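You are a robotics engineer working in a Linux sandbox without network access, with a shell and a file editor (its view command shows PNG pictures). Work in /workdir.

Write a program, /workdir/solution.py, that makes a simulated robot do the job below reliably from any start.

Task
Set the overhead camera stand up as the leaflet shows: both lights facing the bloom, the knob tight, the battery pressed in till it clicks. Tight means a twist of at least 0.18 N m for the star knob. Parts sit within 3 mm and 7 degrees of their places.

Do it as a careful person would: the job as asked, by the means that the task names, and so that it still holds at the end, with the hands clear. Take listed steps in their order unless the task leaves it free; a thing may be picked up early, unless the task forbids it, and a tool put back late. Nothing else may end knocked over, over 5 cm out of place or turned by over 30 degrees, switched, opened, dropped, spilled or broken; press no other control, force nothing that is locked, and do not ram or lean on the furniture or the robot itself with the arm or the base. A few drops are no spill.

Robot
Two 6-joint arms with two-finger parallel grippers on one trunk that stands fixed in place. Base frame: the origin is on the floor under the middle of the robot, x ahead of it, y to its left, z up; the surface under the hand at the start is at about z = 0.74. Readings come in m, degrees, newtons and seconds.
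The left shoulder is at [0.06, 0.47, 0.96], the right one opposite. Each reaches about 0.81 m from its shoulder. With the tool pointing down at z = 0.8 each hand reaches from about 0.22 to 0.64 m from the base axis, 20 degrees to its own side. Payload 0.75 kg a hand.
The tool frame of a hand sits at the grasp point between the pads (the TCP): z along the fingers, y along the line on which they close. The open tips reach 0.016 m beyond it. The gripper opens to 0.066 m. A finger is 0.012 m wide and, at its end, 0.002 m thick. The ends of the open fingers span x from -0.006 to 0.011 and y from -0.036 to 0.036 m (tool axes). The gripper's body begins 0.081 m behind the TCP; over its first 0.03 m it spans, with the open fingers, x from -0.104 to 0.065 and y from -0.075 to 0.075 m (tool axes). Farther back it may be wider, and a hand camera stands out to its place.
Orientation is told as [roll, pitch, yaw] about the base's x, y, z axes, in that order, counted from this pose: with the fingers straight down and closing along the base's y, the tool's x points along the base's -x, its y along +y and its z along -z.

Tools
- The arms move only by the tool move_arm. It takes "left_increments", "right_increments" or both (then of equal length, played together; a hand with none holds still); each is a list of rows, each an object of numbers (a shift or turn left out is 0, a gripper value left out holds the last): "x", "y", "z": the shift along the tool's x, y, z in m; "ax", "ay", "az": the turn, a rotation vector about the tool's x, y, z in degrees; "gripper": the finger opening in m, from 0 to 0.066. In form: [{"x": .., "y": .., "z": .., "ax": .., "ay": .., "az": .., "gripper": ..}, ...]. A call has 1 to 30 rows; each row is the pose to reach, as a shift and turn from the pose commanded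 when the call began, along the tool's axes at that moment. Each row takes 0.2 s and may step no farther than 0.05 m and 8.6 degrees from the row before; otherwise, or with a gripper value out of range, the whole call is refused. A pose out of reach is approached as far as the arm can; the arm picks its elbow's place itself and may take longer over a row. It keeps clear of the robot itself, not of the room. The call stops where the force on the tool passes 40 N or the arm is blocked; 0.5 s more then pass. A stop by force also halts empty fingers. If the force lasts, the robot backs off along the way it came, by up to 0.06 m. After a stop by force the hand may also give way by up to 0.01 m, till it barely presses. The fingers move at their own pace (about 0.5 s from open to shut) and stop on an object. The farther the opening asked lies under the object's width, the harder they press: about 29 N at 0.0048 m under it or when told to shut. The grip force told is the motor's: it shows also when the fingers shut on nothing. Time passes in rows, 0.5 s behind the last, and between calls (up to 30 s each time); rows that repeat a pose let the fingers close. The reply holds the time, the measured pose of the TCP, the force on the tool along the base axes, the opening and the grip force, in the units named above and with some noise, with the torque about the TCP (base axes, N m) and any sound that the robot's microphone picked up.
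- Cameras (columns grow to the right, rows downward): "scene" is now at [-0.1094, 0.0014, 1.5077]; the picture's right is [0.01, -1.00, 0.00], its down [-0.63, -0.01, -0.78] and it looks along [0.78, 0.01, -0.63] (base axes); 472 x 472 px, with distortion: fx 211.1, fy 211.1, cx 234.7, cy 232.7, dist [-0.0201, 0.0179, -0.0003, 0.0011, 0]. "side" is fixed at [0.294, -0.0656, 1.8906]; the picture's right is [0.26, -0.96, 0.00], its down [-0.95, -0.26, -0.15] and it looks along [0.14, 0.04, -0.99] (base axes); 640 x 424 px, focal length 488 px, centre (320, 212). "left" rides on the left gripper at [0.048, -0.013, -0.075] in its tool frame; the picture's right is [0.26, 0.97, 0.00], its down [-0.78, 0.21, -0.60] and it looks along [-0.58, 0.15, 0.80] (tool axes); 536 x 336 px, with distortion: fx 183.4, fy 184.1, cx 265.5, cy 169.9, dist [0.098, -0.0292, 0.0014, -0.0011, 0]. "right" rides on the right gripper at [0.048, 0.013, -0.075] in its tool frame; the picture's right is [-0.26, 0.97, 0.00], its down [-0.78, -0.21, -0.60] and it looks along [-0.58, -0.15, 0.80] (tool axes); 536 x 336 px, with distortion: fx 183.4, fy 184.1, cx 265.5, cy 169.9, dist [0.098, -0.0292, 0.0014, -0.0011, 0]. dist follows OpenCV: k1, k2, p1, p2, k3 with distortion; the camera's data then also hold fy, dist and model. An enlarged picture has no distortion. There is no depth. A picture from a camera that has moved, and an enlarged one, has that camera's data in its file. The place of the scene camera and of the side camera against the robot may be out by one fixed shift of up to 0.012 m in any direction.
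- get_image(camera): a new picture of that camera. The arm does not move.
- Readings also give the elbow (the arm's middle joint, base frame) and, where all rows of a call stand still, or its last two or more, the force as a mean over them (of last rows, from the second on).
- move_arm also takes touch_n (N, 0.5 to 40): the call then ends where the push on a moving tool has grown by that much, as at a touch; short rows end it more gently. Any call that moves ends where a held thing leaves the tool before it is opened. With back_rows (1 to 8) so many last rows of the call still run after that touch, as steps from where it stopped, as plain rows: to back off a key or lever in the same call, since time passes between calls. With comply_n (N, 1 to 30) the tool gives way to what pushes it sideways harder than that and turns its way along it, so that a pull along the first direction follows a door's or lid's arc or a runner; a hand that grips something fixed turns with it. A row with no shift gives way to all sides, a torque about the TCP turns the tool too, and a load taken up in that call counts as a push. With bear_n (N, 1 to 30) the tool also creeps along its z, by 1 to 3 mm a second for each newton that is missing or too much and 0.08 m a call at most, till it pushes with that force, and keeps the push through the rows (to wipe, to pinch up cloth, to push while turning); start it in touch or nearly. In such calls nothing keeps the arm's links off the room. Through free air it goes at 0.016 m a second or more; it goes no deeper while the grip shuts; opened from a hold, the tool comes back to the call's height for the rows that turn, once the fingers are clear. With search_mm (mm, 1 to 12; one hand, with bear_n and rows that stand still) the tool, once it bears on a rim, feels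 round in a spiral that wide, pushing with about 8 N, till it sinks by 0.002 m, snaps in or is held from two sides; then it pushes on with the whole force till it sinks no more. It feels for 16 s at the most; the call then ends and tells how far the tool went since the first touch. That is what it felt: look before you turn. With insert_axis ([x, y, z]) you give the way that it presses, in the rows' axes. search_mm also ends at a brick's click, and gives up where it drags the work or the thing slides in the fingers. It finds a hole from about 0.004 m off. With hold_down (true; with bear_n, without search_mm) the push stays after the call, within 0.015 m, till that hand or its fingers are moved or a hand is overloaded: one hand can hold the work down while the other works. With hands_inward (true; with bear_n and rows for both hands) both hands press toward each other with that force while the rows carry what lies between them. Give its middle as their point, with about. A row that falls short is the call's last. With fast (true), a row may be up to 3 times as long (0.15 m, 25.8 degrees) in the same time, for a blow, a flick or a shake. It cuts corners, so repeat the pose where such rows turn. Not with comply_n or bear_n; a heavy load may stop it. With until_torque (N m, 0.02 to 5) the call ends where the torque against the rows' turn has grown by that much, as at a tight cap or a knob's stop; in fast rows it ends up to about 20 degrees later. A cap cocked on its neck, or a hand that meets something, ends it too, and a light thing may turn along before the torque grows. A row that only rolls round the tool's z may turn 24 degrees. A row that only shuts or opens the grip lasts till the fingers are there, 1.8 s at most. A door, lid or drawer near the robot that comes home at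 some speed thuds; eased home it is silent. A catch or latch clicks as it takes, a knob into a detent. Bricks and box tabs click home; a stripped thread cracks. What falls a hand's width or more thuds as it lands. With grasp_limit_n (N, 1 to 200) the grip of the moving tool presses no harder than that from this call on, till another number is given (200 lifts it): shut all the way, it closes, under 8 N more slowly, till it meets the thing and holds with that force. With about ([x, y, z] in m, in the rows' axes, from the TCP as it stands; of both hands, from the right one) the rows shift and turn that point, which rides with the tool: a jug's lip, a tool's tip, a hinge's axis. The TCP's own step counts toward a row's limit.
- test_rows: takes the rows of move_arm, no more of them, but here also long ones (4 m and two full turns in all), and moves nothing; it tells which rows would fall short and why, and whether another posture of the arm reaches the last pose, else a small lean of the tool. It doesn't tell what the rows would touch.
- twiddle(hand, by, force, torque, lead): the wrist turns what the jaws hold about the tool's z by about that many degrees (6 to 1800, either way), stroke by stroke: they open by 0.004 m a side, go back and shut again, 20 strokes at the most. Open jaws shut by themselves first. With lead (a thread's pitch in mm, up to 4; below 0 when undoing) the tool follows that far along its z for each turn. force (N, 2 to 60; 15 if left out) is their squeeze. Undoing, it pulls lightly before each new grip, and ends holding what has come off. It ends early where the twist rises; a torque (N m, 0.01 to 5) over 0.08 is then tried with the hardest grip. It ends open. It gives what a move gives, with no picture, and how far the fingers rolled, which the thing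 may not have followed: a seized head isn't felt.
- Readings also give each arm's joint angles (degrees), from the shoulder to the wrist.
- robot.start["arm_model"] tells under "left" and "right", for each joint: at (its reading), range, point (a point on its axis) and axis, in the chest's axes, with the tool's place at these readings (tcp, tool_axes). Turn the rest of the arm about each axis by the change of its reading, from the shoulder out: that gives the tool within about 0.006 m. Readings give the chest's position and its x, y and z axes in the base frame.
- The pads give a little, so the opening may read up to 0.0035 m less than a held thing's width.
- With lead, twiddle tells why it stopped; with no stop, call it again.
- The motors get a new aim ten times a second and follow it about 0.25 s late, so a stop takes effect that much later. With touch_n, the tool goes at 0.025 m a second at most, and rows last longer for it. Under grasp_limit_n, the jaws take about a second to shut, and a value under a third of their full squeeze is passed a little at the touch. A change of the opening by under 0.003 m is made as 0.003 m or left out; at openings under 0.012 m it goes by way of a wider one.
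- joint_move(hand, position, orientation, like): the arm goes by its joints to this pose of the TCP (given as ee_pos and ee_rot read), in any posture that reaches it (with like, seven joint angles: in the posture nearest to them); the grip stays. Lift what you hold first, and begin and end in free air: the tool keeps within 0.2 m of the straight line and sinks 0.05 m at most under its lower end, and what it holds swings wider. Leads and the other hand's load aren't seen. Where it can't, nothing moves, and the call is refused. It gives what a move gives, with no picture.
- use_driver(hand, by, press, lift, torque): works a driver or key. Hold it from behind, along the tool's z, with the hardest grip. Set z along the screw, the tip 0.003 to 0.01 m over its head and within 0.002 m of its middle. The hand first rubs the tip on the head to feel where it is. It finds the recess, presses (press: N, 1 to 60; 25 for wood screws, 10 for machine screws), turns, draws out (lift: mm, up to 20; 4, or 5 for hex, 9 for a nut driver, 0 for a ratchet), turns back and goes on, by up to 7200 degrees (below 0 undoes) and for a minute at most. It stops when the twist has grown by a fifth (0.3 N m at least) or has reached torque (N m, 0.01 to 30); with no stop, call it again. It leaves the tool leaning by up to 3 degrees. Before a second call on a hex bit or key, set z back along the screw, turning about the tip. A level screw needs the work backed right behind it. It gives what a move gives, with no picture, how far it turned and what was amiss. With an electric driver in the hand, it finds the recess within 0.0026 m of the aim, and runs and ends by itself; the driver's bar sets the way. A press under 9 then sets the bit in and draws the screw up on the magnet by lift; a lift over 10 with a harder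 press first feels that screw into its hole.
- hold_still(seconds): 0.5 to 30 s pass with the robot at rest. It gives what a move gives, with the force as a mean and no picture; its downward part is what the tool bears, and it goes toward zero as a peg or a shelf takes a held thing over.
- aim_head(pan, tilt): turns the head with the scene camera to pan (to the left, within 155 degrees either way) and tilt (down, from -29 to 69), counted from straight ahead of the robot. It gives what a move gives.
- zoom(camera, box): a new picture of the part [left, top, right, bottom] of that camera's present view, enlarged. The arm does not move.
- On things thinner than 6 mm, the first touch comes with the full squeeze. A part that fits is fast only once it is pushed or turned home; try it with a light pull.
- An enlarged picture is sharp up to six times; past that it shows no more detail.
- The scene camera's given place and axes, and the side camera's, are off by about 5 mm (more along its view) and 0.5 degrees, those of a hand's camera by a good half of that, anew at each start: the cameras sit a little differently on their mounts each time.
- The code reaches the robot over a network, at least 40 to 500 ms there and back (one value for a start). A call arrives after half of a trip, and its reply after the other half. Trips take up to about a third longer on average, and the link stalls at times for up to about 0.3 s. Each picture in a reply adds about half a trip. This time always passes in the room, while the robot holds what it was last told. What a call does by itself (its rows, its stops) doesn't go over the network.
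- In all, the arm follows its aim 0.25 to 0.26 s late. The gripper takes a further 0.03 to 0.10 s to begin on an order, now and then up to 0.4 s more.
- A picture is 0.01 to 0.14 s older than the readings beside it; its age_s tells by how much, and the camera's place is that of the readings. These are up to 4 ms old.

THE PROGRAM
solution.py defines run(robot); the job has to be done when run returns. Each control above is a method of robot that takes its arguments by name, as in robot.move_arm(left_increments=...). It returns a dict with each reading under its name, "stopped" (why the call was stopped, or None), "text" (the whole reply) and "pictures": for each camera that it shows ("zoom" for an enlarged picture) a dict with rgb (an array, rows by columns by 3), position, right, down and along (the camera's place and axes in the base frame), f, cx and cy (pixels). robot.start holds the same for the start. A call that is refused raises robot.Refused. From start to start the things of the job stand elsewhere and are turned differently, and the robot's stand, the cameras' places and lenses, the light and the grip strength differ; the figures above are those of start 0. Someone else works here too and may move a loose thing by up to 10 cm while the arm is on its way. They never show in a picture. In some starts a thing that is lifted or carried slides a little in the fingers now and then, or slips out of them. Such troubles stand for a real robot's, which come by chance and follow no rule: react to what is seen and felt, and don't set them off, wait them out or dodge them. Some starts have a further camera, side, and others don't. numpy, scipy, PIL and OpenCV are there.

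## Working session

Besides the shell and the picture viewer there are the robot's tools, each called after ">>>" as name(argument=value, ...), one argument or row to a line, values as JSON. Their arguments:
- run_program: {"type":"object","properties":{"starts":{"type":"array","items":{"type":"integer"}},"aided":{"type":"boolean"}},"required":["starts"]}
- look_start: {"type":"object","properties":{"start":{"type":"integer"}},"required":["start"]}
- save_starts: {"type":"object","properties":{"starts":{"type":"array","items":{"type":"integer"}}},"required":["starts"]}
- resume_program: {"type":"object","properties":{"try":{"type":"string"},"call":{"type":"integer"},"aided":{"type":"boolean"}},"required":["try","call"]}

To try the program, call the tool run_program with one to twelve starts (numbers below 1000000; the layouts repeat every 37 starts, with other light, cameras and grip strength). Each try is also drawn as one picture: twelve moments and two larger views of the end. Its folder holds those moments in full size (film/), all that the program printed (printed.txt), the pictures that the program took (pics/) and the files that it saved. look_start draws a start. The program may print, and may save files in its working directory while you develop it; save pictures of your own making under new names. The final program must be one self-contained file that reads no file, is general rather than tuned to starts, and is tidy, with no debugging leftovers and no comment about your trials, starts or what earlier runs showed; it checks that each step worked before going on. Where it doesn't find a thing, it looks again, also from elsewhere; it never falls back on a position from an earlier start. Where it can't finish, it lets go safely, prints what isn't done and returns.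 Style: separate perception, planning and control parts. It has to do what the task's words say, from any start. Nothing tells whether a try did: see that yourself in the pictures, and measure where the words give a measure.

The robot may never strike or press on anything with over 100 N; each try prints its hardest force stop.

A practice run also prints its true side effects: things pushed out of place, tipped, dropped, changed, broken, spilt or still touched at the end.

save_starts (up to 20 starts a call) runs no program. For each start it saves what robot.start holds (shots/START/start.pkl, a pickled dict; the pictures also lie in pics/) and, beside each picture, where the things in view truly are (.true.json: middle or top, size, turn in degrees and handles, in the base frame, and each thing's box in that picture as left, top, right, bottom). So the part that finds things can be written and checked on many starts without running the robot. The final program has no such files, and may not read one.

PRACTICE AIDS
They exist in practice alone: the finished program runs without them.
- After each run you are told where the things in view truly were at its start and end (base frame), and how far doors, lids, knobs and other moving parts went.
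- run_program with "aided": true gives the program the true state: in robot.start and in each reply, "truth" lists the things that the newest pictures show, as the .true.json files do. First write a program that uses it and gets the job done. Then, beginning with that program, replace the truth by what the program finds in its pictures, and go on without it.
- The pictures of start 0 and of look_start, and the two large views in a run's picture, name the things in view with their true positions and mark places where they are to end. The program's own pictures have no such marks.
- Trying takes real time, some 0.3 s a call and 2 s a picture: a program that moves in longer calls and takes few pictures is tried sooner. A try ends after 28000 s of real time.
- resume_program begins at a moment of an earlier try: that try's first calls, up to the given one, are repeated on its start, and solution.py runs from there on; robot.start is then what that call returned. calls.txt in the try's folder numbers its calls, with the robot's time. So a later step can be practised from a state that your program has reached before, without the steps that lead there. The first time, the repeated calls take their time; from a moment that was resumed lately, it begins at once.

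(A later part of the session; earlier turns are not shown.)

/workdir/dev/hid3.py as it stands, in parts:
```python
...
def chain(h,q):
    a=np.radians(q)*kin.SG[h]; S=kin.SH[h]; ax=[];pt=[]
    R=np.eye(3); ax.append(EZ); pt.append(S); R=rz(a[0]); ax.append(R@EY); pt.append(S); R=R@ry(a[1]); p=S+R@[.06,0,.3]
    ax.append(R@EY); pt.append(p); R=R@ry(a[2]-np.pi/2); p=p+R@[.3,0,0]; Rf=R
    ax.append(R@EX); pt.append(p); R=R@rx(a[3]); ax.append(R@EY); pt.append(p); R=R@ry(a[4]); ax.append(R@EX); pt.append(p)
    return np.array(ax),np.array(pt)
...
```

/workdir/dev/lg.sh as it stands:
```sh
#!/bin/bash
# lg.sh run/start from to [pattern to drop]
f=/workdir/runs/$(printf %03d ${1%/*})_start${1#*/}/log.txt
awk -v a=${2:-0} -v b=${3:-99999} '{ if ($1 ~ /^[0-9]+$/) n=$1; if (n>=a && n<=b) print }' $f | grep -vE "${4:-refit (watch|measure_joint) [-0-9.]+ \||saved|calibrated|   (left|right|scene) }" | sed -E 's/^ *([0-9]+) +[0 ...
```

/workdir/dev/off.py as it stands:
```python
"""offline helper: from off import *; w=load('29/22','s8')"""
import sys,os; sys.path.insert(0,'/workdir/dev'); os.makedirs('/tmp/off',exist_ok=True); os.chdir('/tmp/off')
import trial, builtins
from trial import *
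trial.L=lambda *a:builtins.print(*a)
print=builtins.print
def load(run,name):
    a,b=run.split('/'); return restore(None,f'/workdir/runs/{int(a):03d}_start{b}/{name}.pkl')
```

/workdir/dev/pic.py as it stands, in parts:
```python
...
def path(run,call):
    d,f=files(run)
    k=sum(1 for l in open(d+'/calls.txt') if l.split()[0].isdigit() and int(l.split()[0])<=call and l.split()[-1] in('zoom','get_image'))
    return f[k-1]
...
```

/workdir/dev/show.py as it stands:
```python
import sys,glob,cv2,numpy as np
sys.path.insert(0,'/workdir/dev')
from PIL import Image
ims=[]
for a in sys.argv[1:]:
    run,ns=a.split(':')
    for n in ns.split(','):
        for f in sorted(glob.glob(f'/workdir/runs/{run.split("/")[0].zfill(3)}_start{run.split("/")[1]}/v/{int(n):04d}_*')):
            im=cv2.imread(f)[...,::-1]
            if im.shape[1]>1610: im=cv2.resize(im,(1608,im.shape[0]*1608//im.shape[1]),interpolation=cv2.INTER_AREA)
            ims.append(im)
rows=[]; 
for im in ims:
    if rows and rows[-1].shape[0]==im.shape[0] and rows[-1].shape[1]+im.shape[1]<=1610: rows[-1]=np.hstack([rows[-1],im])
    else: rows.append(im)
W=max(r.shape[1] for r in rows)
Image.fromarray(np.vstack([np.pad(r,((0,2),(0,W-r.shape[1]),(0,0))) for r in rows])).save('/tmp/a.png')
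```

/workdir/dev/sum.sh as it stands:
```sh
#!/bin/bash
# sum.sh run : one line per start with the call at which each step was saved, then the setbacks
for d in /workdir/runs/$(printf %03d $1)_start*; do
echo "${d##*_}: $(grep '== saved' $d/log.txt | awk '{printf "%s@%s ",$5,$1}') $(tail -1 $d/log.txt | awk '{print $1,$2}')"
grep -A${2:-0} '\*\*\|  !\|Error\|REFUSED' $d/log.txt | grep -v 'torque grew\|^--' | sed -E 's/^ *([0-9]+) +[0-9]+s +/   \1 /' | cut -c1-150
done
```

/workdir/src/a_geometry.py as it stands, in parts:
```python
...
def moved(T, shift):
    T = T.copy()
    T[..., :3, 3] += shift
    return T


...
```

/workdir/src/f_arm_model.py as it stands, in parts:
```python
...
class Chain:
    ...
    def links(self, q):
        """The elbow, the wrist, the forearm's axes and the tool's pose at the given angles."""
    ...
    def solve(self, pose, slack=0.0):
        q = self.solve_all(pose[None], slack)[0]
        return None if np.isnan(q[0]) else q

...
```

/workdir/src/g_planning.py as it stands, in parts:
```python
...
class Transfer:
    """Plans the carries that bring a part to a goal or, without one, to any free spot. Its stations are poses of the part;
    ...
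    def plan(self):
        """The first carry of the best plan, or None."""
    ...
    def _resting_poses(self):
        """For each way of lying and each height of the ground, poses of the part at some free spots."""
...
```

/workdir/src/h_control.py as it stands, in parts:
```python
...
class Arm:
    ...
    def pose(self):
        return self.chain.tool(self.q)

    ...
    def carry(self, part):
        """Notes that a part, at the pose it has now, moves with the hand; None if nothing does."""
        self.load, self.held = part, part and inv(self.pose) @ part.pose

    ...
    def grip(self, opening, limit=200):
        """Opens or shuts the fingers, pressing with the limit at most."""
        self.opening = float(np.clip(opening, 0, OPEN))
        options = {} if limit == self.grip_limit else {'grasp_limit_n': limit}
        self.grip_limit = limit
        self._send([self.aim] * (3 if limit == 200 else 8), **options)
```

>>> run_program(
  starts=[3,4,8,9,10,11,12,13],
  aided=true,
)

```text
start 3: the program ran to its end; ended at 2214 s after 1119 calls; force stops 0; side effects: none; picture: runs/033_start3/film.png
truly, at the start (base frame, m): camera stand base middle [0.459, 0.068, 0.762], turned 28.0 degrees; turntable plinth middle [0.353, 0.366, 0.768], turned -94.0 degrees; sample bloom middle [0.358, 0.45, 0.769], turned -94.0 degrees; mini panel light middle [0.552, -0.181, 0.791], turned -100.0 degrees; mini panel light middle [0.478, -0.355, 0.766], turned 85.0 degrees; square column middle [0.535, 0.389, 0.845], turned -94.0 degrees; boom arm middle [0.46, 0.514, 0.772], turned -94.0 degrees; counterweight middle [0.457, 0.446, 0.768], turned -35.0 degrees; cube camera middle [0.317, -0.383, 0.763], turned 38.0 degrees; microphone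 middle [0.388, -0.413, 0.75], turned -52.0 degrees; star knob middle [0.538, 0.324, 0.771], turned 169.0 degrees; camera battery middle [0.325, -0.144, 0.754], turned 127.0 degrees; camera gear board middle [0.472, -0.227, 0.753], turned -100.0 degrees; stand parts board middle [0.457, 0.434, 0.764], turned -94.0 degrees
truly, at the end (base frame, m): camera stand base middle [0.391, 0.012, 0.762], turned -24.0 degrees; turntable plinth middle [0.375, -0.025, 0.76], turned 106.0 degrees; sample bloom middle [0.375, -0.025, 0.781], turned -42.0 degrees; mini panel light middle [0.462, -0.063, 0.799], turned 156.0 degrees; mini panel light middle [0.288, 0.013, 0.799], turned -23.0 degrees; square column middle [0.416, 0.07, 0.837], turned -114.0 degrees; boom arm middle [0.404, 0.044, 0.914], turned -25.0 degrees; counterweight middle [0.44, 0.12, 0.923], turned -62.0 degrees; cube camera middle [0.372, -0.026, 0.919], turned 155.0 degrees; microphone middle [0.394, 0.022, 0.93], turned 107.0 degrees; star knob middle [0.416, 0.069, 0.926], turned -62.0 degrees; camera battery middle [0.372, -0.026, 0.943], turned -25.0 degrees

start 4: the program ran to its end; ended at 2279 s after 1035 calls; force stops 0; side effects: none; picture: runs/033_start4/film.png
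truly, at the start (base frame, m): camera stand base middle [0.529, -0.015, 0.762], turned -86.0 degrees; turntable plinth middle [0.361, 0.267, 0.768], turned -87.0 degrees; sample bloom middle [0.357, 0.352, 0.769], turned -87.0 degrees; mini panel light middle [0.531, -0.245, 0.791], turned -84.0 degrees; mini panel light middle [0.543, -0.364, 0.791], turned -84.0 degrees; square column middle [0.539, 0.311, 0.845], turned -87.0 degrees; boom arm middle [0.451, 0.427, 0.772], turned -87.0 degrees; counterweight middle [0.426, 0.289, 0.768], turned 16.0 degrees; cube camera middle [0.41, -0.483, 0.763], turned -88.0 degrees; microphone middle [0.551, -0.494, 0.75], turned 46.0 degrees; star knob middle [0.676, 0.247, 0.753], turned 167.0 degrees; camera battery middle [0.454, -0.421, 0.765], turned 31.0 degrees; camera gear board middle [0.468, -0.312, 0.753], turned -84.0 degrees; stand parts board middle [0.457, 0.347, 0.764], turned -87.0 degrees; camera stand leaflet middle [0.772, -0.32, 0.873], turned -95.0 degrees
truly, at the end (base frame, m): camera stand base middle [0.391, 0.01, 0.762], turned -31.0 degrees; turntable plinth middle [0.37, -0.024, 0.76], turned 180.0 degrees; sample bloom middle [0.37, -0.024, 0.781], turned -31.0 degrees; mini panel light middle [0.452, -0.073, 0.799], turned 149.0 degrees; mini panel light middle [0.289, 0.023, 0.799], turned -30.0 degrees; square column middle [0.423, 0.065, 0.837], turned -121.0 degrees; boom arm middle [0.408, 0.04, 0.914], turned -31.0 degrees; counterweight middle [0.451, 0.111, 0.923], turned -10.0 degrees; cube camera middle [0.367, -0.027, 0.919], turned -31.0 degrees; microphone middle [0.395, 0.019, 0.93], turned 80.0 degrees; star knob middle [0.422, 0.063, 0.926], turned -51.0 degrees; camera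 battery middle [0.367, -0.027, 0.942], turned 148.0 degrees

start 8: the program ran to its end; ended at 1993 s after 1073 calls; force stops 0; side effects: none; picture: runs/033_start8/film.png
truly, at the start (base frame, m): camera stand base middle [0.526, -0.049, 0.762], turned 174.0 degrees; turntable plinth middle [0.371, 0.171, 0.768], turned -78.0 degrees; sample bloom middle [0.354, 0.254, 0.769], turned -78.0 degrees; mini panel light middle [0.447, -0.608, 0.748], turned 83.0 degrees; mini panel light middle [0.494, -0.64, 0.758], turned 8.0 degrees; square column middle [0.541, 0.241, 0.845], turned -78.0 degrees; boom arm middle [0.436, 0.342, 0.772], turned -78.0 degrees; counterweight middle [0.46, 0.218, 0.768], turned -25.0 degrees; cube camera middle [0.31, -0.373, 0.765], turned -157.0 degrees; microphone middle [0.502, -0.536, 0.75], turned -109.0 degrees; star knob middle [0.454, 0.281, 0.771], turned 127.0 degrees; camera battery middle [0.372, -0.477, 0.765], turned 14.0 degrees; camera gear board middle [0.455, -0.4, 0.753], turned -90.0 degrees; stand parts board middle [0.454, 0.264, 0.764], turned -78.0 degrees
truly, at the end (base frame, m): camera stand base middle [0.365, -0.01, 0.762], turned -16.0 degrees; turntable plinth middle [0.354, -0.048, 0.76], turned -129.0 degrees; sample bloom middle [0.354, -0.048, 0.781], turned 0.0 degrees; mini panel light middle [0.445, -0.075, 0.799], turned 164.0 degrees; mini panel light middle [0.262, -0.021, 0.799], turned -16.0 degrees; square column middle [0.382, 0.052, 0.837], turned 164.0 degrees; boom arm middle [0.374, 0.024, 0.914], turned -17.0 degrees; counterweight middle [0.398, 0.104, 0.923], turned -34.0 degrees; cube camera middle [0.353, -0.051, 0.919], turned 164.0 degrees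; microphone middle [0.368, 0.001, 0.93], turned 98.0 degrees; star knob middle [0.382, 0.05, 0.926], turned -134.0 degrees; camera battery middle [0.353, -0.051, 0.942], turned 164.0 degrees

start 9: the program ran to its end; ended at 1714 s after 971 calls; force stops 0; side effects: none; picture: runs/033_start9/film.png
truly, at the start (base frame, m): camera stand base middle [0.409, 0.078, 0.762], turned 176.0 degrees; turntable plinth middle [0.311, 0.321, 0.768], turned -88.0 degrees; sample bloom middle [0.307, 0.406, 0.769], turned -88.0 degrees; mini panel light middle [0.505, -0.169, 0.791], turned -88.0 degrees; mini panel light middle [0.44, -0.415, 0.748], turned 143.0 degrees; square column middle [0.489, 0.363, 0.845], turned -88.0 degrees; boom arm middle [0.402, 0.48, 0.772], turned -88.0 degrees; counterweight middle [0.441, 0.295, 0.768], turned -40.0 degrees; cube camera middle [0.334, -0.414, 0.763], turned 174.0 degrees; microphone middle [0.389, -0.124, 0.769], turned -89.0 degrees; star knob middle [0.409, 0.541, 0.753], turned 109.0 degrees; camera battery middle [0.494, -0.333, 0.765], turned 39.0 degrees; stand parts board middle [0.407, 0.4, 0.764], turned -88.0 degrees; camera gear board middle [0.437, -0.232, 0.753], turned -88.0 degrees
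truly, at the end (base frame, m): camera stand base middle [0.359, 0.028, 0.762], turned -22.0 degrees; turntable plinth middle [0.344, -0.009, 0.76], turned -9.0 degrees; sample bloom middle [0.344, -0.008, 0.781], turned -30.0 degrees; mini panel light middle [0.432, -0.044, 0.799], turned 158.0 degrees; mini panel light middle [0.256, 0.025, 0.799], turned -22.0 degrees; square column middle [0.382, 0.087, 0.837], turned -112.0 degrees; boom arm middle [0.372, 0.061, 0.914], turned -22.0 degrees; counterweight middle [0.402, 0.138, 0.923], turned -76.0 degrees; cube camera middle [0.343, -0.011, 0.919], turned 158.0 degrees; microphone middle [0.362, 0.037, 0.93], turned -99.0 degrees; star knob middle [0.382, 0.086, 0.926], turned 112.0 degrees; camera battery middle [0.343, -0.011, 0.942], turned 159.0 degrees; stand parts board middle [0.407, 0.399, 0.764], turned -88.0 degrees

start 10: the program ran to its end; ended at 2548 s after 1164 calls; force stops 0; side effects: none; picture: runs/033_start10/film.png
truly, at the start (base frame, m): camera stand base middle [0.527, -0.025, 0.762], turned -17.0 degrees; turntable plinth middle [0.358, 0.274, 0.768], turned -87.0 degrees; sample bloom middle [0.354, 0.359, 0.769], turned -87.0 degrees; mini panel light middle [0.432, -0.241, 0.766], turned -68.0 degrees; mini panel light middle [0.559, -0.466, 0.748], turned 27.0 degrees; square column middle [0.536, 0.318, 0.845], turned -87.0 degrees; boom arm middle [0.383, 0.496, 0.762], turned -87.0 degrees; counterweight middle [0.611, 0.328, 0.759], turned -5.0 degrees; cube camera middle [0.297, -0.32, 0.758], turned -38.0 degrees; microphone middle [0.504, -0.473, 0.754], turned -82.0 degrees; star knob middle [0.412, 0.349, 0.771], turned 67.0 degrees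; camera battery middle [0.356, -0.421, 0.765], turned 146.0 degrees; camera gear board middle [0.473, -0.311, 0.753], turned -85.0 degrees; stand parts board middle [0.454, 0.354, 0.764], turned -87.0 degrees; camera stand leaflet middle [0.801, -0.306, 0.873], turned -90.0 degrees
truly, at the end (base frame, m): camera stand base middle [0.389, 0.021, 0.762], turned -28.0 degrees; turntable plinth middle [0.37, -0.015, 0.76], turned -65.0 degrees; sample bloom middle [0.37, -0.014, 0.781], turned -34.0 degrees; mini panel light middle [0.454, -0.058, 0.799], turned 153.0 degrees; mini panel light middle [0.286, 0.03, 0.799], turned -28.0 degrees; square column middle [0.418, 0.077, 0.837], turned -118.0 degrees; boom arm middle [0.405, 0.052, 0.914], turned -28.0 degrees; counterweight middle [0.444, 0.126, 0.923], turned -110.0 degrees; cube camera middle [0.369, -0.017, 0.919], turned 152.0 degrees; microphone middle [0.393, 0.029, 0.93], turned 50.0 degrees; star knob middle [0.417, 0.076, 0.926], turned 152.0 degrees; camera battery middle [0.369, -0.017, 0.942], turned 152.0 degrees

start 11: the program ran to its end; ended at 861 s after 554 calls; force stops 0; side effects: rig column is still touched; picture: runs/033_start11/film.png
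truly, at the start (base frame, m): camera stand base middle [0.461, 0.03, 0.762], turned -60.0 degrees; turntable plinth middle [0.305, 0.265, 0.768], turned -90.0 degrees; sample bloom middle [0.305, 0.35, 0.769], turned -90.0 degrees; mini panel light middle [0.494, -0.225, 0.791], turned -91.0 degrees; mini panel light middle [0.275, -0.101, 0.748], turned 164.0 degrees; square column middle [0.485, 0.3, 0.845], turned -90.0 degrees; boom arm middle [0.402, 0.42, 0.772], turned -90.0 degrees; counterweight middle [0.384, 0.489, 0.75], turned 15.0 degrees; cube camera middle [0.291, -0.427, 0.764], turned -118.0 degrees; microphone middle [0.531, -0.426, 0.77], turned -128.0 degrees; star knob middle [0.491, 0.236, 0.771], turned -94.0 degrees; camera battery middle [0.308, -0.228, 0.765], turned -108.0 degrees; stand parts board middle [0.405, 0.34, 0.764], turned -90.0 degrees; camera gear board middle [0.423, -0.284, 0.753], turned -91.0 degrees
truly, at the end (base frame, m): camera stand base middle [0.353, -0.017, 0.762], turned -8.0 degrees; turntable plinth middle [0.346, -0.056, 0.76], turned 24.0 degrees; sample bloom middle [0.347, -0.056, 0.781], turned -3.0 degrees; mini panel light middle [0.44, -0.071, 0.799], turned 172.0 degrees; mini panel light middle [0.253, -0.043, 0.799], turned -8.0 degrees; square column middle [0.358, 0.047, 0.922], turned -10.0 degrees; boom arm middle [0.402, 0.42, 0.772], turned -90.0 degrees; counterweight middle [0.384, 0.489, 0.75], turned 15.0 degrees; cube camera middle [0.291, -0.427, 0.764], turned -118.0 degrees; microphone middle [0.531, -0.426, 0.77], turned -128.0 degrees; star knob middle [0.491, 0.236, 0.771], turned -94.0 degrees; camera battery middle [0.308, -0.228, 0.765], turned -108.0 degrees; camera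 gear board middle [0.422, -0.284, 0.753], turned -91.0 degrees; stand parts board middle [0.405, 0.34, 0.764], turned -90.0 degrees

start 12: the program ran to its end; ended at 1966 s after 1081 calls; force stops 0; side effects: none; picture: runs/033_start12/film.png
truly, at the start (base frame, m): camera stand base middle [0.476, -0.019, 0.762], turned 100.0 degrees; turntable plinth middle [0.358, 0.239, 0.768], turned -81.0 degrees; sample bloom middle [0.345, 0.323, 0.769], turned -81.0 degrees; mini panel light middle [0.529, -0.564, 0.748], turned -56.0 degrees; mini panel light middle [0.559, -0.548, 0.757], turned 76.0 degrees; square column middle [0.53, 0.301, 0.845], turned -81.0 degrees; boom arm middle [0.388, 0.458, 0.768], turned -99.0 degrees; counterweight middle [0.418, 0.292, 0.768], turned 87.0 degrees; cube camera middle [0.313, -0.493, 0.763], turned 85.0 degrees; microphone middle [0.413, -0.5, 0.75], turned 142.0 degrees; star knob middle [0.559, 0.242, 0.771], turned 148.0 degrees; camera battery middle [0.346, -0.277, 0.765], turned -153.0 degrees; camera gear board middle [0.455, -0.35, 0.753], turned -90.0 degrees; stand parts board middle [0.445, 0.328, 0.764], turned -81.0 degrees; camera stand leaflet middle [0.782, -0.314, 0.873], turned -100.0 degrees
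truly, at the end (base frame, m): camera stand base middle [0.391, 0.007, 0.762], turned -27.0 degrees; turntable plinth middle [0.372, -0.028, 0.76], turned -141.0 degrees; sample bloom middle [0.372, -0.028, 0.781], turned -3.0 degrees; mini panel light middle [0.457, -0.071, 0.799], turned 153.0 degrees; mini panel light middle [0.288, 0.015, 0.799], turned -27.0 degrees; square column middle [0.419, 0.064, 0.837], turned -117.0 degrees; boom arm middle [0.406, 0.039, 0.914], turned -27.0 degrees; counterweight middle [0.444, 0.112, 0.923], turned 71.0 degrees; cube camera middle [0.371, -0.031, 0.919], turned 153.0 degrees; microphone middle [0.395, 0.016, 0.93], turned 70.0 degrees; star knob middle [0.419, 0.063, 0.926], turned -139.0 degrees; camera battery middle [0.371, -0.032, 0.942], turned 154.0 degrees

start 13: the program ran to its end; ended at 2184 s after 964 calls; force stops 0; side effects: none; picture: runs/033_start13/film.png
truly, at the start (base frame, m): camera stand base middle [0.523, -0.087, 0.762], turned 108.0 degrees; turntable plinth middle [0.401, 0.236, 0.768], turned -84.0 degrees; sample bloom middle [0.392, 0.32, 0.769], turned -84.0 degrees; mini panel light middle [0.575, -0.34, 0.791], turned -90.0 degrees; mini panel light middle [0.579, -0.57, 0.748], turned 5.0 degrees; square column middle [0.576, 0.288, 0.845], turned -84.0 degrees; boom arm middle [0.441, 0.454, 0.768], turned -65.0 degrees; counterweight middle [0.471, 0.29, 0.768], turned 133.0 degrees; cube camera middle [0.475, -0.567, 0.763], turned -6.0 degrees; microphone middle [0.355, -0.473, 0.75], turned -179.0 degrees; star knob middle [0.685, 0.382, 0.753], turned 168.0 degrees; camera battery middle [0.479, -0.504, 0.765], turned -51.0 degrees; camera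 gear board middle [0.505, -0.4, 0.753], turned -90.0 degrees; stand parts board middle [0.493, 0.32, 0.764], turned -84.0 degrees
truly, at the end (base frame, m): camera stand base middle [0.401, -0.014, 0.762], turned -8.0 degrees; turntable plinth middle [0.396, -0.053, 0.76], turned -157.0 degrees; sample bloom middle [0.395, -0.053, 0.781], turned -37.0 degrees; mini panel light middle [0.49, -0.067, 0.799], turned 172.0 degrees; mini panel light middle [0.302, -0.04, 0.799], turned -8.0 degrees; square column middle [0.41, 0.05, 0.837], turned -8.0 degrees; boom arm middle [0.406, 0.021, 0.914], turned -8.0 degrees; counterweight middle [0.417, 0.104, 0.923], turned 116.0 degrees; cube camera middle [0.394, -0.056, 0.919], turned -9.0 degrees; microphone middle [0.402, -0.004, 0.93], turned 57.0 degrees; star knob middle [0.41, 0.048, 0.926], turned -179.0 degrees; camera battery middle [0.394, -0.056, 0.942], turned 171.0 degrees
```

```bash
cd /workdir; dev/sum.sh 33
```

```text
start10: base@118 s0@163 s1@234 s2@414 s3@608 s4@683 s5@743 s6@896 s7@969 s8@1015 s9@1066 s10@1140  1164 1391s
   278 ! stopped in row 6 (right hand): the held thing left the tool; the commanded pose is now the measured one
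   279 ** Setback: the right arm stopped in row 6 (right hand): the held thing left the tool; the commanded pose is now the measured one.
   424 ** blockers of light ['microphone']
   811 ** Setback: the knob is not in its place.
   834 ** inspect knob True
   912 ! stopped in row 6 (left hand): the held thing left the tool; the commanded pose is now the measured one
   913 ** Setback: the left arm stopped in row 6 (left hand): the held thing left the tool; the commanded pose is now the measured one.
   1063 ! heard: snap
   1152 ** inspect plinth True
   1164 ** left: []
start11: base@146 s0@198 s1@303 s2@366 s3@424  554 613s
   480 ** Setback: the column or its place does not show.
   494 ** Setback: there is no room to put the column down.
   504 ** Setback: there is no room to put the column down.
   514 ** Setback: there is no room to put the column down.
   524 ** Setback: there is no room to put the column down.
   534 ** Setback: there is no room to put the column down.
   544 ** Setback: there is no room to put the column down.
   554 ** Setback: there is no room to put the column down.
   554 ** left: ['column', 'boom', 'knob', 'counterweight', 'camera', 'battery', 'microphone']
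start12: base@183 s0@237 s1@322 s2@457 s3@551 s4@604 s5@702 s6@873 s7@922 s8@968 s9@1012 s10@1059  1081 1185s
   334 ** blockers of light ['light']
   677 ** Setback: the boom is not in its place.
   702 ** inspect boom True
   1009 ! heard: snap
   1071 ** inspect plinth True
   1081 ** left: []
start13: base@202 s0@249 s1@310 s2@355 s3@436 s4@486 s5@535 s6@716 s7@766 s8@818 s9@867 s10@912  964 1251s
   636 ** Setback: the knob is not in its place.
   659 ** inspect knob True
   864 ! heard: snap
   924 ** inspect plinth True
   933 ** inspect bloom True
   941 ** inspect light True
   950 ** inspect light True
   961 ** inspect counterweight True
   964 ** left: []
start3: base@156 s0@320 s1@381 s2@434 s3@497 s4@559 s5@713 s6@862 s7@923 s8@977 s9@1035 s10@1089  1119 1310s
   1032 ! heard: snap
   1101 ** inspect plinth True
   1111 ** inspect light True
   1119 ** left: []
start4: base@148 s0@211 s1@291 s2@341 s3@400 s4@444 s5@496 s6@668 s7@718 s8@767 s9@813 s10@933  1035 1279s
   810 ! heard: snap
   821 ** Setback: the right arm finds no free way.
   844 ** Setback: the right arm finds no free way.
   945 ** inspect plinth True
   957 ** inspect column True
   965 ** inspect boom False
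   974 ** inspect boom False
   974 ** Setback: the boom is not in its place.
   994 ** inspect boom False
   994 ** Setback: the boom is not in its place.
   1014 ** inspect boom False
   1014 ** Setback: the boom is not in its place.
   1034 ** inspect boom False
   1034 ** Setback: the boom is not in its place.
   1035 ** left: ['boom']
start8: base@201 s0@275 s1@343 s2@476 s3@545 s4@599 s5@696 s6@832 s7@878 s8@931 s9@981 s10@1036  1073 1189s
   355 ** blockers of light ['light']
   978 ! heard: snap
   1049 ** inspect plinth True
   1058 ** inspect light True
   1070 ** inspect counterweight True
   1073 ** left: []
start9: base@241 s0@283 s1@357 s2@409 s3@488 s4@541 s5@587 s6@741 s7@790 s8@834 s9@883 s10@949  971 1134s
   880 ! heard: snap
   961 ** inspect plinth True
   971 ** left: []
```

```bash
cd /workdir && dev/lg.sh 33/11 424 495 'saved'; python3 dev/show.py 33/11:$(ls runs/033_start11/v | awk -F_ '$1>=455 && $1<=481 {printf "%d,",$1}' | sed 's/,$//')
```

```text
424 refit measure_joint 0.24 | light s0.74 n868 d[-1.0 -0.5 0.0 -0.1 -0.4 0.2] | base s0.79 n591 d[0.4 0.5 -0.1 0.0 -0.0 0.] [err [6.9 3.1 1.3] tilt 1/0]
424 joint light [0.7 0.0 0.3] [0.3 -0.4 0.3] entry 14 gap 0.0 [err [6.9 3.1 1.3] tilt 1/0]
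424 == step column
433 find column 0.70 s0.75 moved [-0.3 0.2 -0.] 0.6s [err [3.6 3.1 0.7] tilt 0/0]
433 plan column left cost 3.7 last True w20 tip [0.0 3.7 55.2] tilts 38>37 open 34,34 to [369.7 50.8 751.5] st 2 chk 2 0.0s
436 refit watch 0.39 | column s0.84 n167 d[1.0 0.0 0.9 0.4 0.5 2.1] [err [4.6 3.2 1.5] tilt 0/0]
438 refit watch 0.35 | column s0.85 n119 d[-0.5 2.3 0.0 -0.1 -0.4 1.5] [err [4.1 5.4 1.5] tilt 0/0]
440 hold column gap 19.4/20 [0.2 0.0 -1.0 -0.0 0.0 0.2]
443 refit measure_load 0.40 | column s0.80 n368 d[1.2 -2.5 0.7 -0.3 0.3 1.7] [err [4.0 2.8 0.7] tilt 0/0]
443 plan column held left cost 3.3 last True w19 tip [0.9 0.9 54.6] tilts 37>37 open 0,33 to [369.7 50.8 751.5] st 2 chk 2 0.0s
452 refit measure_joint 0.36 | column s0.84 n354 d[0.8 0.4 -0.1 0.1 0.2 1.6] | base s0.87 n1194 d[-0.7 -0.6 -1.3 -0.2 0.0 -0.3] [err [6.5 4.0 1.5] tilt 1/1]
452 joint column [-2.7 2.1 57.] [0.5 0.5 2.3] entry 35 gap 19.4 [err [6.5 4.0 1.5] tilt 1/1]
456 refit measure_joint 0.15 REGAIN | column s0.80 n163 d[-0.4 0.1 -0.5 -0.1 -0.8 -0.8] | base s0.84 n661 d[0.2 0.0 -0.1 -0.0 0.0 0.1] [err [6.1 3.6 0.3] tilt 1/0]
456 joint column [-1.2 -0.1 39.9] [-0.2 -0.6 -0.8] entry 35 gap 19.4 [err [6.1 3.6 0.3] tilt 1/0]
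480 refit measure_joint 0.02 FAIL REGAIN | column s0.74 n118 d[-0.6 0.4 -0.1 -0.9 -1.9 0.5] | base s0.83 n660 d[0.4 -0.1 -0.0 -0.0 0.0 -0.1] [err [7.3 2.9 -0.] tilt 0/2]
480 joint column [-2.8 1.0 26.6] [-0.1 0.4 0.7] entry 35 gap 19.4 [err [7.3 2.9 -0.] tilt 0/2]
480 ** Setback: the column or its place does not show.
494 plan column NONE 1 0.1s
494 plan column NONE 1 0.1s
494 ** Setback: there is no room to put the column down.
```

View /tmp/a.png

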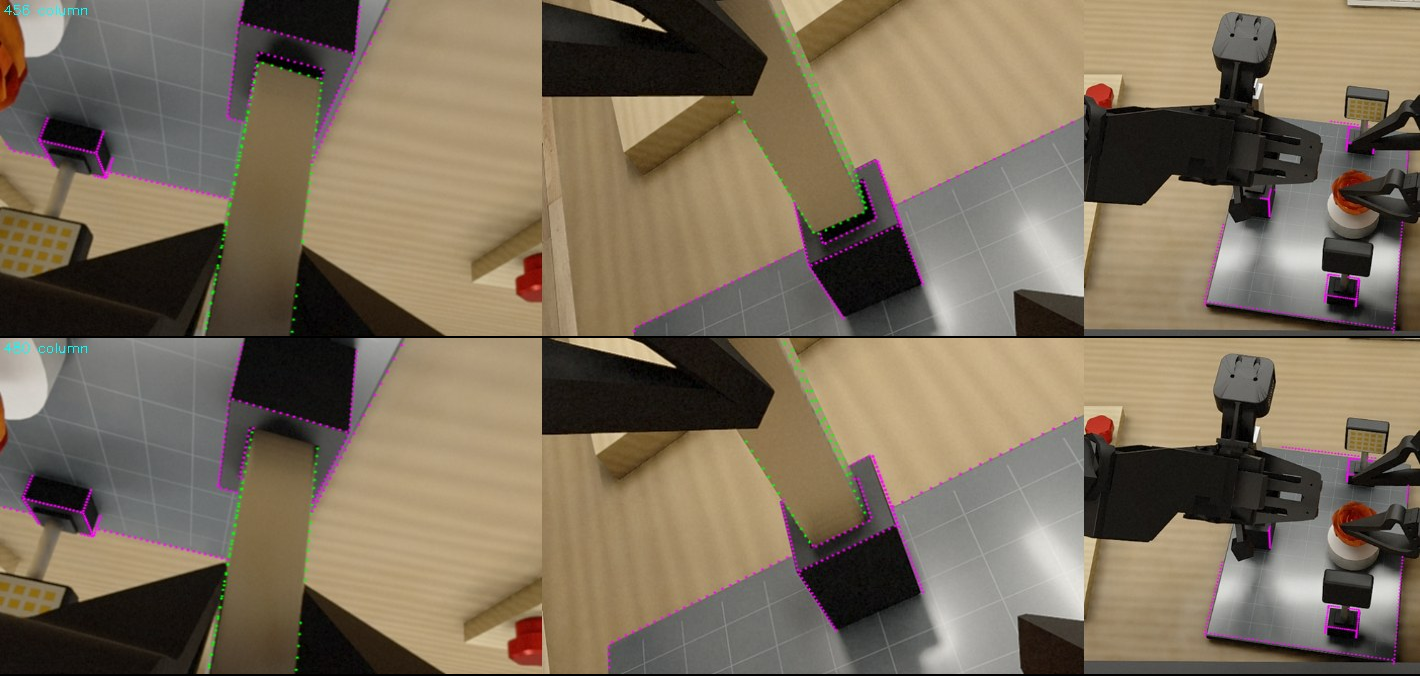

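```bash
cd /workdir && cat > /tmp/t2.py <<'E'
import sys; sys.path.insert(0,'/workdir/dev')
from off import *
w=load('33/11','s3')
b=w.bench; p=b['column']; st=b.steps[4]
m=Transfer(w.room,p,st.target).plan()
a=m.arm; p.pose=moved(m.end,0.06*EZ); a.q=a.chain.solve(p.pose@m.grip.tool); a.gap=0.0194; a.carry(p)
T=Transfer(w.room,p); print(T.plan(),len(T.stations),len(T.links))
print([len(x) for x in T._resting_poses()])
g=len(T.grips)-1; print((T.links[:,3]==g).sum())
E
python3 /tmp/t2.py; dev/lg.sh 33/4 813 975 'saved|refit (watch|measure_joint) [-0-9.]+ \||find'
```

```text
 plan column  left cost 3.7 last True w20 tip [ 0.   3.7 55.2] tilts 38>37 open 34,34 to [369.7  50.8 751.5] st 2 chk 2 0.0s
 plan column NONE 1 0.1s
None 131 8402
[128, 2]
2
813 == step microphone
820 plan microphone right cost 6.0 last True w21 tip [0.0 1.3 41.2] tilts 34>60 open 35,29 to [392.6 17.3 901.8] st 2 chk 1098 6.0s
836 survey front 0.250 wall -0.74 base [386.9 9.2] -30 [] 0s
836 == step microphone
843 plan microphone right cost 7.0 last True w21 tip [0.0 1.3 41.2] tilts 34>60 open 35,29 to [392.6 17.3 901.8] st 2 chk 1274 6.3s
858 survey front 0.250 wall -0.74 base [386.9 9.2] -30 [] 0s
858 == step microphone
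865 plan microphone right cost 7.7 last False w21 tip [0.0 -6.0 42.] tilts 1>0 open 35,35 to [360.0 -525.0 750.5] st 194 chk 1370 8.8s
872 hold microphone gap 19.4/21 [1.1 -0.2 -0.3 -0.0 0.2 -0.2]
875 refit measure_load 1.09 | microphone s0.74 n303 d[-0.7 -0.5 -0.2 1.7 1.0 0.2] [err [-1.5 -1.5 -0.8] tilt 93/91]
875 plan microphone held right cost 8.0 last False w19 tip [0.7 -5.4 42.4] tilts 1>2 open 0,33 to [465.0 -521.0 750.5] st 194 chk 402 6.4s
879 refit measure_load 0.74 | microphone s0.72 n201 d[-0.5 -0.8 0.8 0.4 -0.3 0.] [err [-2.3 -1.3 -0.] tilt 90/88]
890 plan microphone right cost 4.6 last True w21 tip [0.0 1.2 41.1] tilts 39>53 open 35,35 to [392.6 17.3 901.8] st 2 chk 444 3.4s
899 hold microphone gap 19.2/21 [-0.8 0.8 0.3 -0.2 0.4 -0.]
902 refit measure_load 0.99 | microphone s0.84 n211 d[1.2 0.2 0.1 -1.2 0.7 0.3] [err [-1.5 -1.1 -1.3] tilt 90/91]
902 plan microphone held right cost 3.8 last True w19 tip [-0.9 1.0 40.3] tilts 36>54 open 0,33 to [392.6 17.3 901.8] st 2 chk 9 0.2s
911 rock boom [-0.1 1.3 0.2 -0.5 -0.1 0.1] 0.3s
911 joint microphone [-1.7 -1.9 34.5] [0.7 0.4 0.] entry 10 gap 19.2 [err [-2.0 -1.8 2.1] tilt 1/1]
915 rock boom [0.2 -0.3 0.4 0.1 -0.0 0.1] 0.1s
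915 joint microphone [0.8 -0.0 15.2] [0.1 0.2 0.] entry 10 gap 19.2 [err [-1.7 -1.3 2.3] tilt 1/1]
924 rock boom [-0.5 -0.4 -0.4 0.2 -0.3 0.] 0.1s
924 refit measure_joint 0.20 REGAIN | microphone s0.84 n203 d[0.8 -0.3 -0.3 0.1 0.5 0.] | boom s0.93 n291 d[0.1 -0.1 -0.1 0.0 -0.1 0.1] [err [-1.4 -1.7 1.6] tilt 1/1]
924 joint microphone [-0.4 0.1 0.2] [-0.4 1.1 0.] entry 10 gap 19.2 [err [-1.4 -1.7 1.6] tilt 1/1]
933 rock boom [1.2 0.6 0.2 -0.2 0.5 -0.3] 0.0s
933 joint microphone [0.1 -0.2 0.] [0.2 0.1 0.] entry 10 gap 0.0 [err [-1.4 -1.8 1.6] tilt 1/1]
937 refit measure_joint -0.21 FAIL REGAIN | plinth s0.93 n72 d[0.3 0.5 0.2 -0.4 -0.3 -0.] | base s0.81 n441 d[0.4 0.2 0.0 0.0 0.0 -0.3] [err [-3.4 -1.5 0.1] tilt 0/0]
937 joint plinth [-0.1 -0.3 -0.2] [0.1 -0.1 0.] entry 6 gap 0.0 [err [-3.4 -1.5 0.1] tilt 0/0]
939 lookout True 1.6s
942 lookout True 1.8s
945 joint plinth [0.3 -0.2 0.7] [0.3 -0.1 -0.] entry 6 gap 0.0 [err [-2.0 -1.6 1.1] tilt 0/0]
945 ** inspect plinth True
946 joint bloom [-1.5 1.0 2.1] [2.3 1.0 0.] entry 13 gap 0.0 [err [-2.6 -0.5 2.5] tilt 3/0]
947 joint light [0.3 -0.1 0.7] [-0.1 -0.4 0.4] entry 14 gap 0.0 [err [-2.2 -0.5 0.9] tilt 0/0]
948 joint light [0.9 -0.5 0.] [-0.1 0.2 -0.3] entry 14 gap 0.0 [err [-2.9 0.6 0.1] tilt 0/0]
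949 joint column [4.0 4.5 -2.1] [1.6 -1.1 -1.9] entry 35 gap 0.0 [err [2.5 0.7 -1.9] tilt 2/1]
957 joint column [-0.1 0.5 -2.3] [1.0 -0.6 0.3] entry 35 gap 0.0 [err [-2.7 -0.5 -1.9] tilt 1/1]
957 ** inspect column True
958 rock column [-0.1 0.2 0.0 0.1 0.3 -0.5] 0.2s
958 joint boom [-0.5 -0.5 3.2] [0.0 -0.7 -0.4] entry 11 gap 0.0 [err [-2.6 -0.6 0.1] tilt 1/1]
965 rock column [0.3 0.2 -0.0 -0.4 -0.2 -0.1] 0.1s
965 joint boom [-0.0 0.0 3.9] [0.0 -0.2 -0.5] entry 11 gap 0.0 [err [-2.4 1.0 1.] tilt 1/1]
965 ** inspect boom False
966 rock boom [0.1 0.0 -0.1 -0.1 0.0 0.1] 0.0s
966 joint counterweight [0.4 0.7 -0.9] [0.7 -1.2 -0.] entry 16 gap 0.0 [err [-1.6 1.7 0.3] tilt 2/1]
967 rock boom [0.1 -0.2 -0.1 0.0 0.0 0.] 0.1s
967 joint camera [-0.3 -0.7 -0.1] [0.8 -0.2 0.2] entry 14 gap 0.0 [err [-2.1 0.7 1.4] tilt 2/1]
968 rock boom [0.1 -0.2 -0.1 0.1 0.0 -0.] 0.0s
968 joint microphone [-0.1 -0.3 -1.1] [0.2 -0.1 0.] entry 10 gap 0.0 [err [-2.3 0.2 0.9] tilt 1/1]
968 == step boom
974 rock column [0.2 0.1 0.0 0.0 0.1 0.2] 0.0s
974 joint boom [-0.0 0.2 3.8] [-0.2 -0.4 -0.5] entry 11 gap 0.0 [err [-1.7 0.9 0.6] tilt 1/1]
974 ** inspect boom False
974 ** Setback: the boom is not in its place.
```

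```bash
cd /workdir && dev/lg.sh 33/10 780 834 'saved|find|plan|rock'; dev/lg.sh 33/13 600 659 'saved|find|plan|rock';  dev/lg.sh 33/12 640 702 'saved|find|plan'; python3 dev/show.py 33/10:811 33/13:636 33/12:677
```

```text
799 refit measure_joint 0.62 | knob s0.69 n360 d[0.1 0.6 0.7 0.7 -0.1 1.5] | column s0.91 n67 d[0.2 0.1 0.0 -0.0 -0.1 -0.] [err [-0.4 -1.2 1.9] tilt 2/1]
799 joint knob [-1.9 -1.6 7.6] [1.2 -0.7 1.2] entry 13 gap 29.9 [err [-0.4 -1.2 1.9] tilt 2/1]
811 refit measure_joint 0.76 | knob s0.78 n519 d[1.7 -2.8 3.7 1.2 -0.6 5.5] | column s0.93 n68 d[0.1 -0.0 0.2 -0.1 -0.0 -0.] [err [-0.5 -2.6 2.6] tilt 0/1]
811 joint knob [-3.0 -4.0 8.1] [0.1 -0.8 12.4] entry 13 gap 0.0 [err [-0.5 -2.6 2.6] tilt 0/1]
811 ** Setback: the knob is not in its place.
827 survey front 0.250 wall -0.74 base [386.3 17.4] -28 [] 0s
827 == step knob
834 refit measure_joint 0.98 | knob s0.80 n543 d[4.8 3.3 -2.4 -0.4 1.0 1.] | column s0.82 n219 d[-0.0 0.1 0.0 -0.1 0.0 -0.] [err [-0.3 -3.5 0.3] tilt 1/1]
834 joint knob [-0.4 0.6 5.5] [-0.3 -0.1 13.4] entry 13 gap 0.0 [err [-0.3 -3.5 0.3] tilt 1/1]
834 ** inspect knob True
601 refit watch 0.87 | knob s0.81 n157 d[-0.0 0.1 -0.7 -0.0 -0.3 0.2] [err [0.5 2.8 2.7] tilt 2/0]
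603 hold knob gap 30.7/30 [-0.4 0.2 -0.6 0.1 0.1 -0.1]
606 refit measure_load 0.59 | knob s0.74 n255 d[1.0 0.5 0.6 0.1 -0.3 1.1] [err [-0.5 3.4 1.9] tilt 2/1]
614 refit measure_joint 0.54 | knob s0.77 n608 d[0.0 0.4 -0.5 0.3 0.1 0.4] | column s0.81 n99 d[0.1 0.0 0.6 -0.1 -0.1 -0.] [err [3.2 3.0 2.1] tilt 1/0]
614 joint knob [0.0 -0.7 36.8] [0.3 0.3 0.4] entry 13 gap 30.7 [err [3.2 3.0 2.1] tilt 1/0]
618 refit measure_joint 0.52 | knob s0.76 n364 d[0.0 -0.0 -0.1 0.1 0.2 0.2] | column s0.78 n34 d[0.1 0.1 0.1 0.0 -0.0 -0.] [err [3.8 2.6 2.6] tilt 1/1]
618 joint knob [1.0 -0.3 20.3] [-0.2 0.3 0.4] entry 13 gap 30.7 [err [3.8 2.6 2.6] tilt 1/1]
624 refit measure_joint 0.62 | knob s0.79 n367 d[-0.0 -0.0 0.6 0.9 -0.0 0.2] | column s0.91 n15 d[0.1 0.5 0.0 0.1 -0.0 -0.] [err [3.8 2.4 2.9] tilt 2/1]
624 joint knob [-0.3 0.9 7.6] [1.0 0.0 0.2] entry 13 gap 30.7 [err [3.8 2.4 2.9] tilt 2/1]
636 refit measure_joint 0.65 | knob s0.78 n443 d[-5.3 3.4 3.8 3.2 -1.0 -3.2] | column s0.76 n30 d[0.0 0.6 0.0 0.1 -0.0 -0.] [err [3.8 3.0 3.2] tilt 2/1]
636 joint knob [-5.1 0.9 7.9] [-0.4 0.4 -24.6] entry 13 gap 0.0 [err [3.8 3.0 3.2] tilt 2/1]
636 ** Setback: the knob is not in its place.
652 survey front 0.306 wall -0.79 base [405.2 -11.3] -8 [] came1.2 1s
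652 == step knob
659 refit measure_joint 0.96 | knob s0.81 n552 d[6.1 0.1 -2.8 -0.6 1.2 -0.7] | column s0.68 n198 d[0.1 -0.1 -0.0 -0.2 0.1 -0.2] [err [2.9 2.3 0.3] tilt 1/1]
659 joint knob [0.5 1.2 5.] [-0.3 1.4 -25.1] entry 13 gap 0.0 [err [2.9 2.3 0.3] tilt 1/1]
659 ** inspect knob True
668 rock column [0.2 -0.1 -0.1 0.2 -0.6 0.6] 0.0s
668 refit measure_joint 0.87 | boom s0.91 n563 d[-0.2 -0.2 -0.4 0.7 -0.4 -0.] | column s0.91 n171 d[0.0 0.2 -0.4 -0.0 -0.0 0.] [err [0.1 1.5 1.2] tilt 1/1]
668 joint boom [-0.7 -0.2 1.5] [1.0 0.7 -0.7] entry 11 gap 47.2 [err [0.1 1.5 1.2] tilt 1/1]
677 rock column [0.1 0.1 -0.1 0.6 -0.3 0.1] 0.3s
677 refit measure_joint 0.88 | boom s0.91 n662 d[-0.7 0.1 -0.5 4.0 -0.8 -0.9] | column s0.87 n193 d[0.0 -0.3 -0.3 0.2 -0.0 -0.] [err [0.6 2.2 2.4] tilt 5/5]
677 joint boom [-0.4 0.5 3.1] [3.7 -0.9 -0.8] entry 11 gap 0.0 [err [0.6 2.2 2.4] tilt 5/5]
677 ** Setback: the boom is not in its place.
695 survey front 0.254 wall -0.74 base [389.3 8.1] -26 [] 1s
695 == step boom
702 rock column [-1.7 0.3 -0.4 -0.2 0.5 -0.1] 0.2s
702 refit measure_joint 0.91 | boom s0.88 n1169 d[0.2 -0.5 -1.8 -0.1 -1.1 0.1] | column s0.85 n252 d[-0.0 0.2 -0.2 0.2 0.2 -0.1] [err [0.4 2.4 0.4] tilt 5/5]
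702 joint boom [-0.0 0.1 1.7] [3.4 -2.2 -0.5] entry 11 gap 0.0 [err [0.4 2.4 0.4] tilt 5/5]
702 ** inspect boom True
702 == step knob
```

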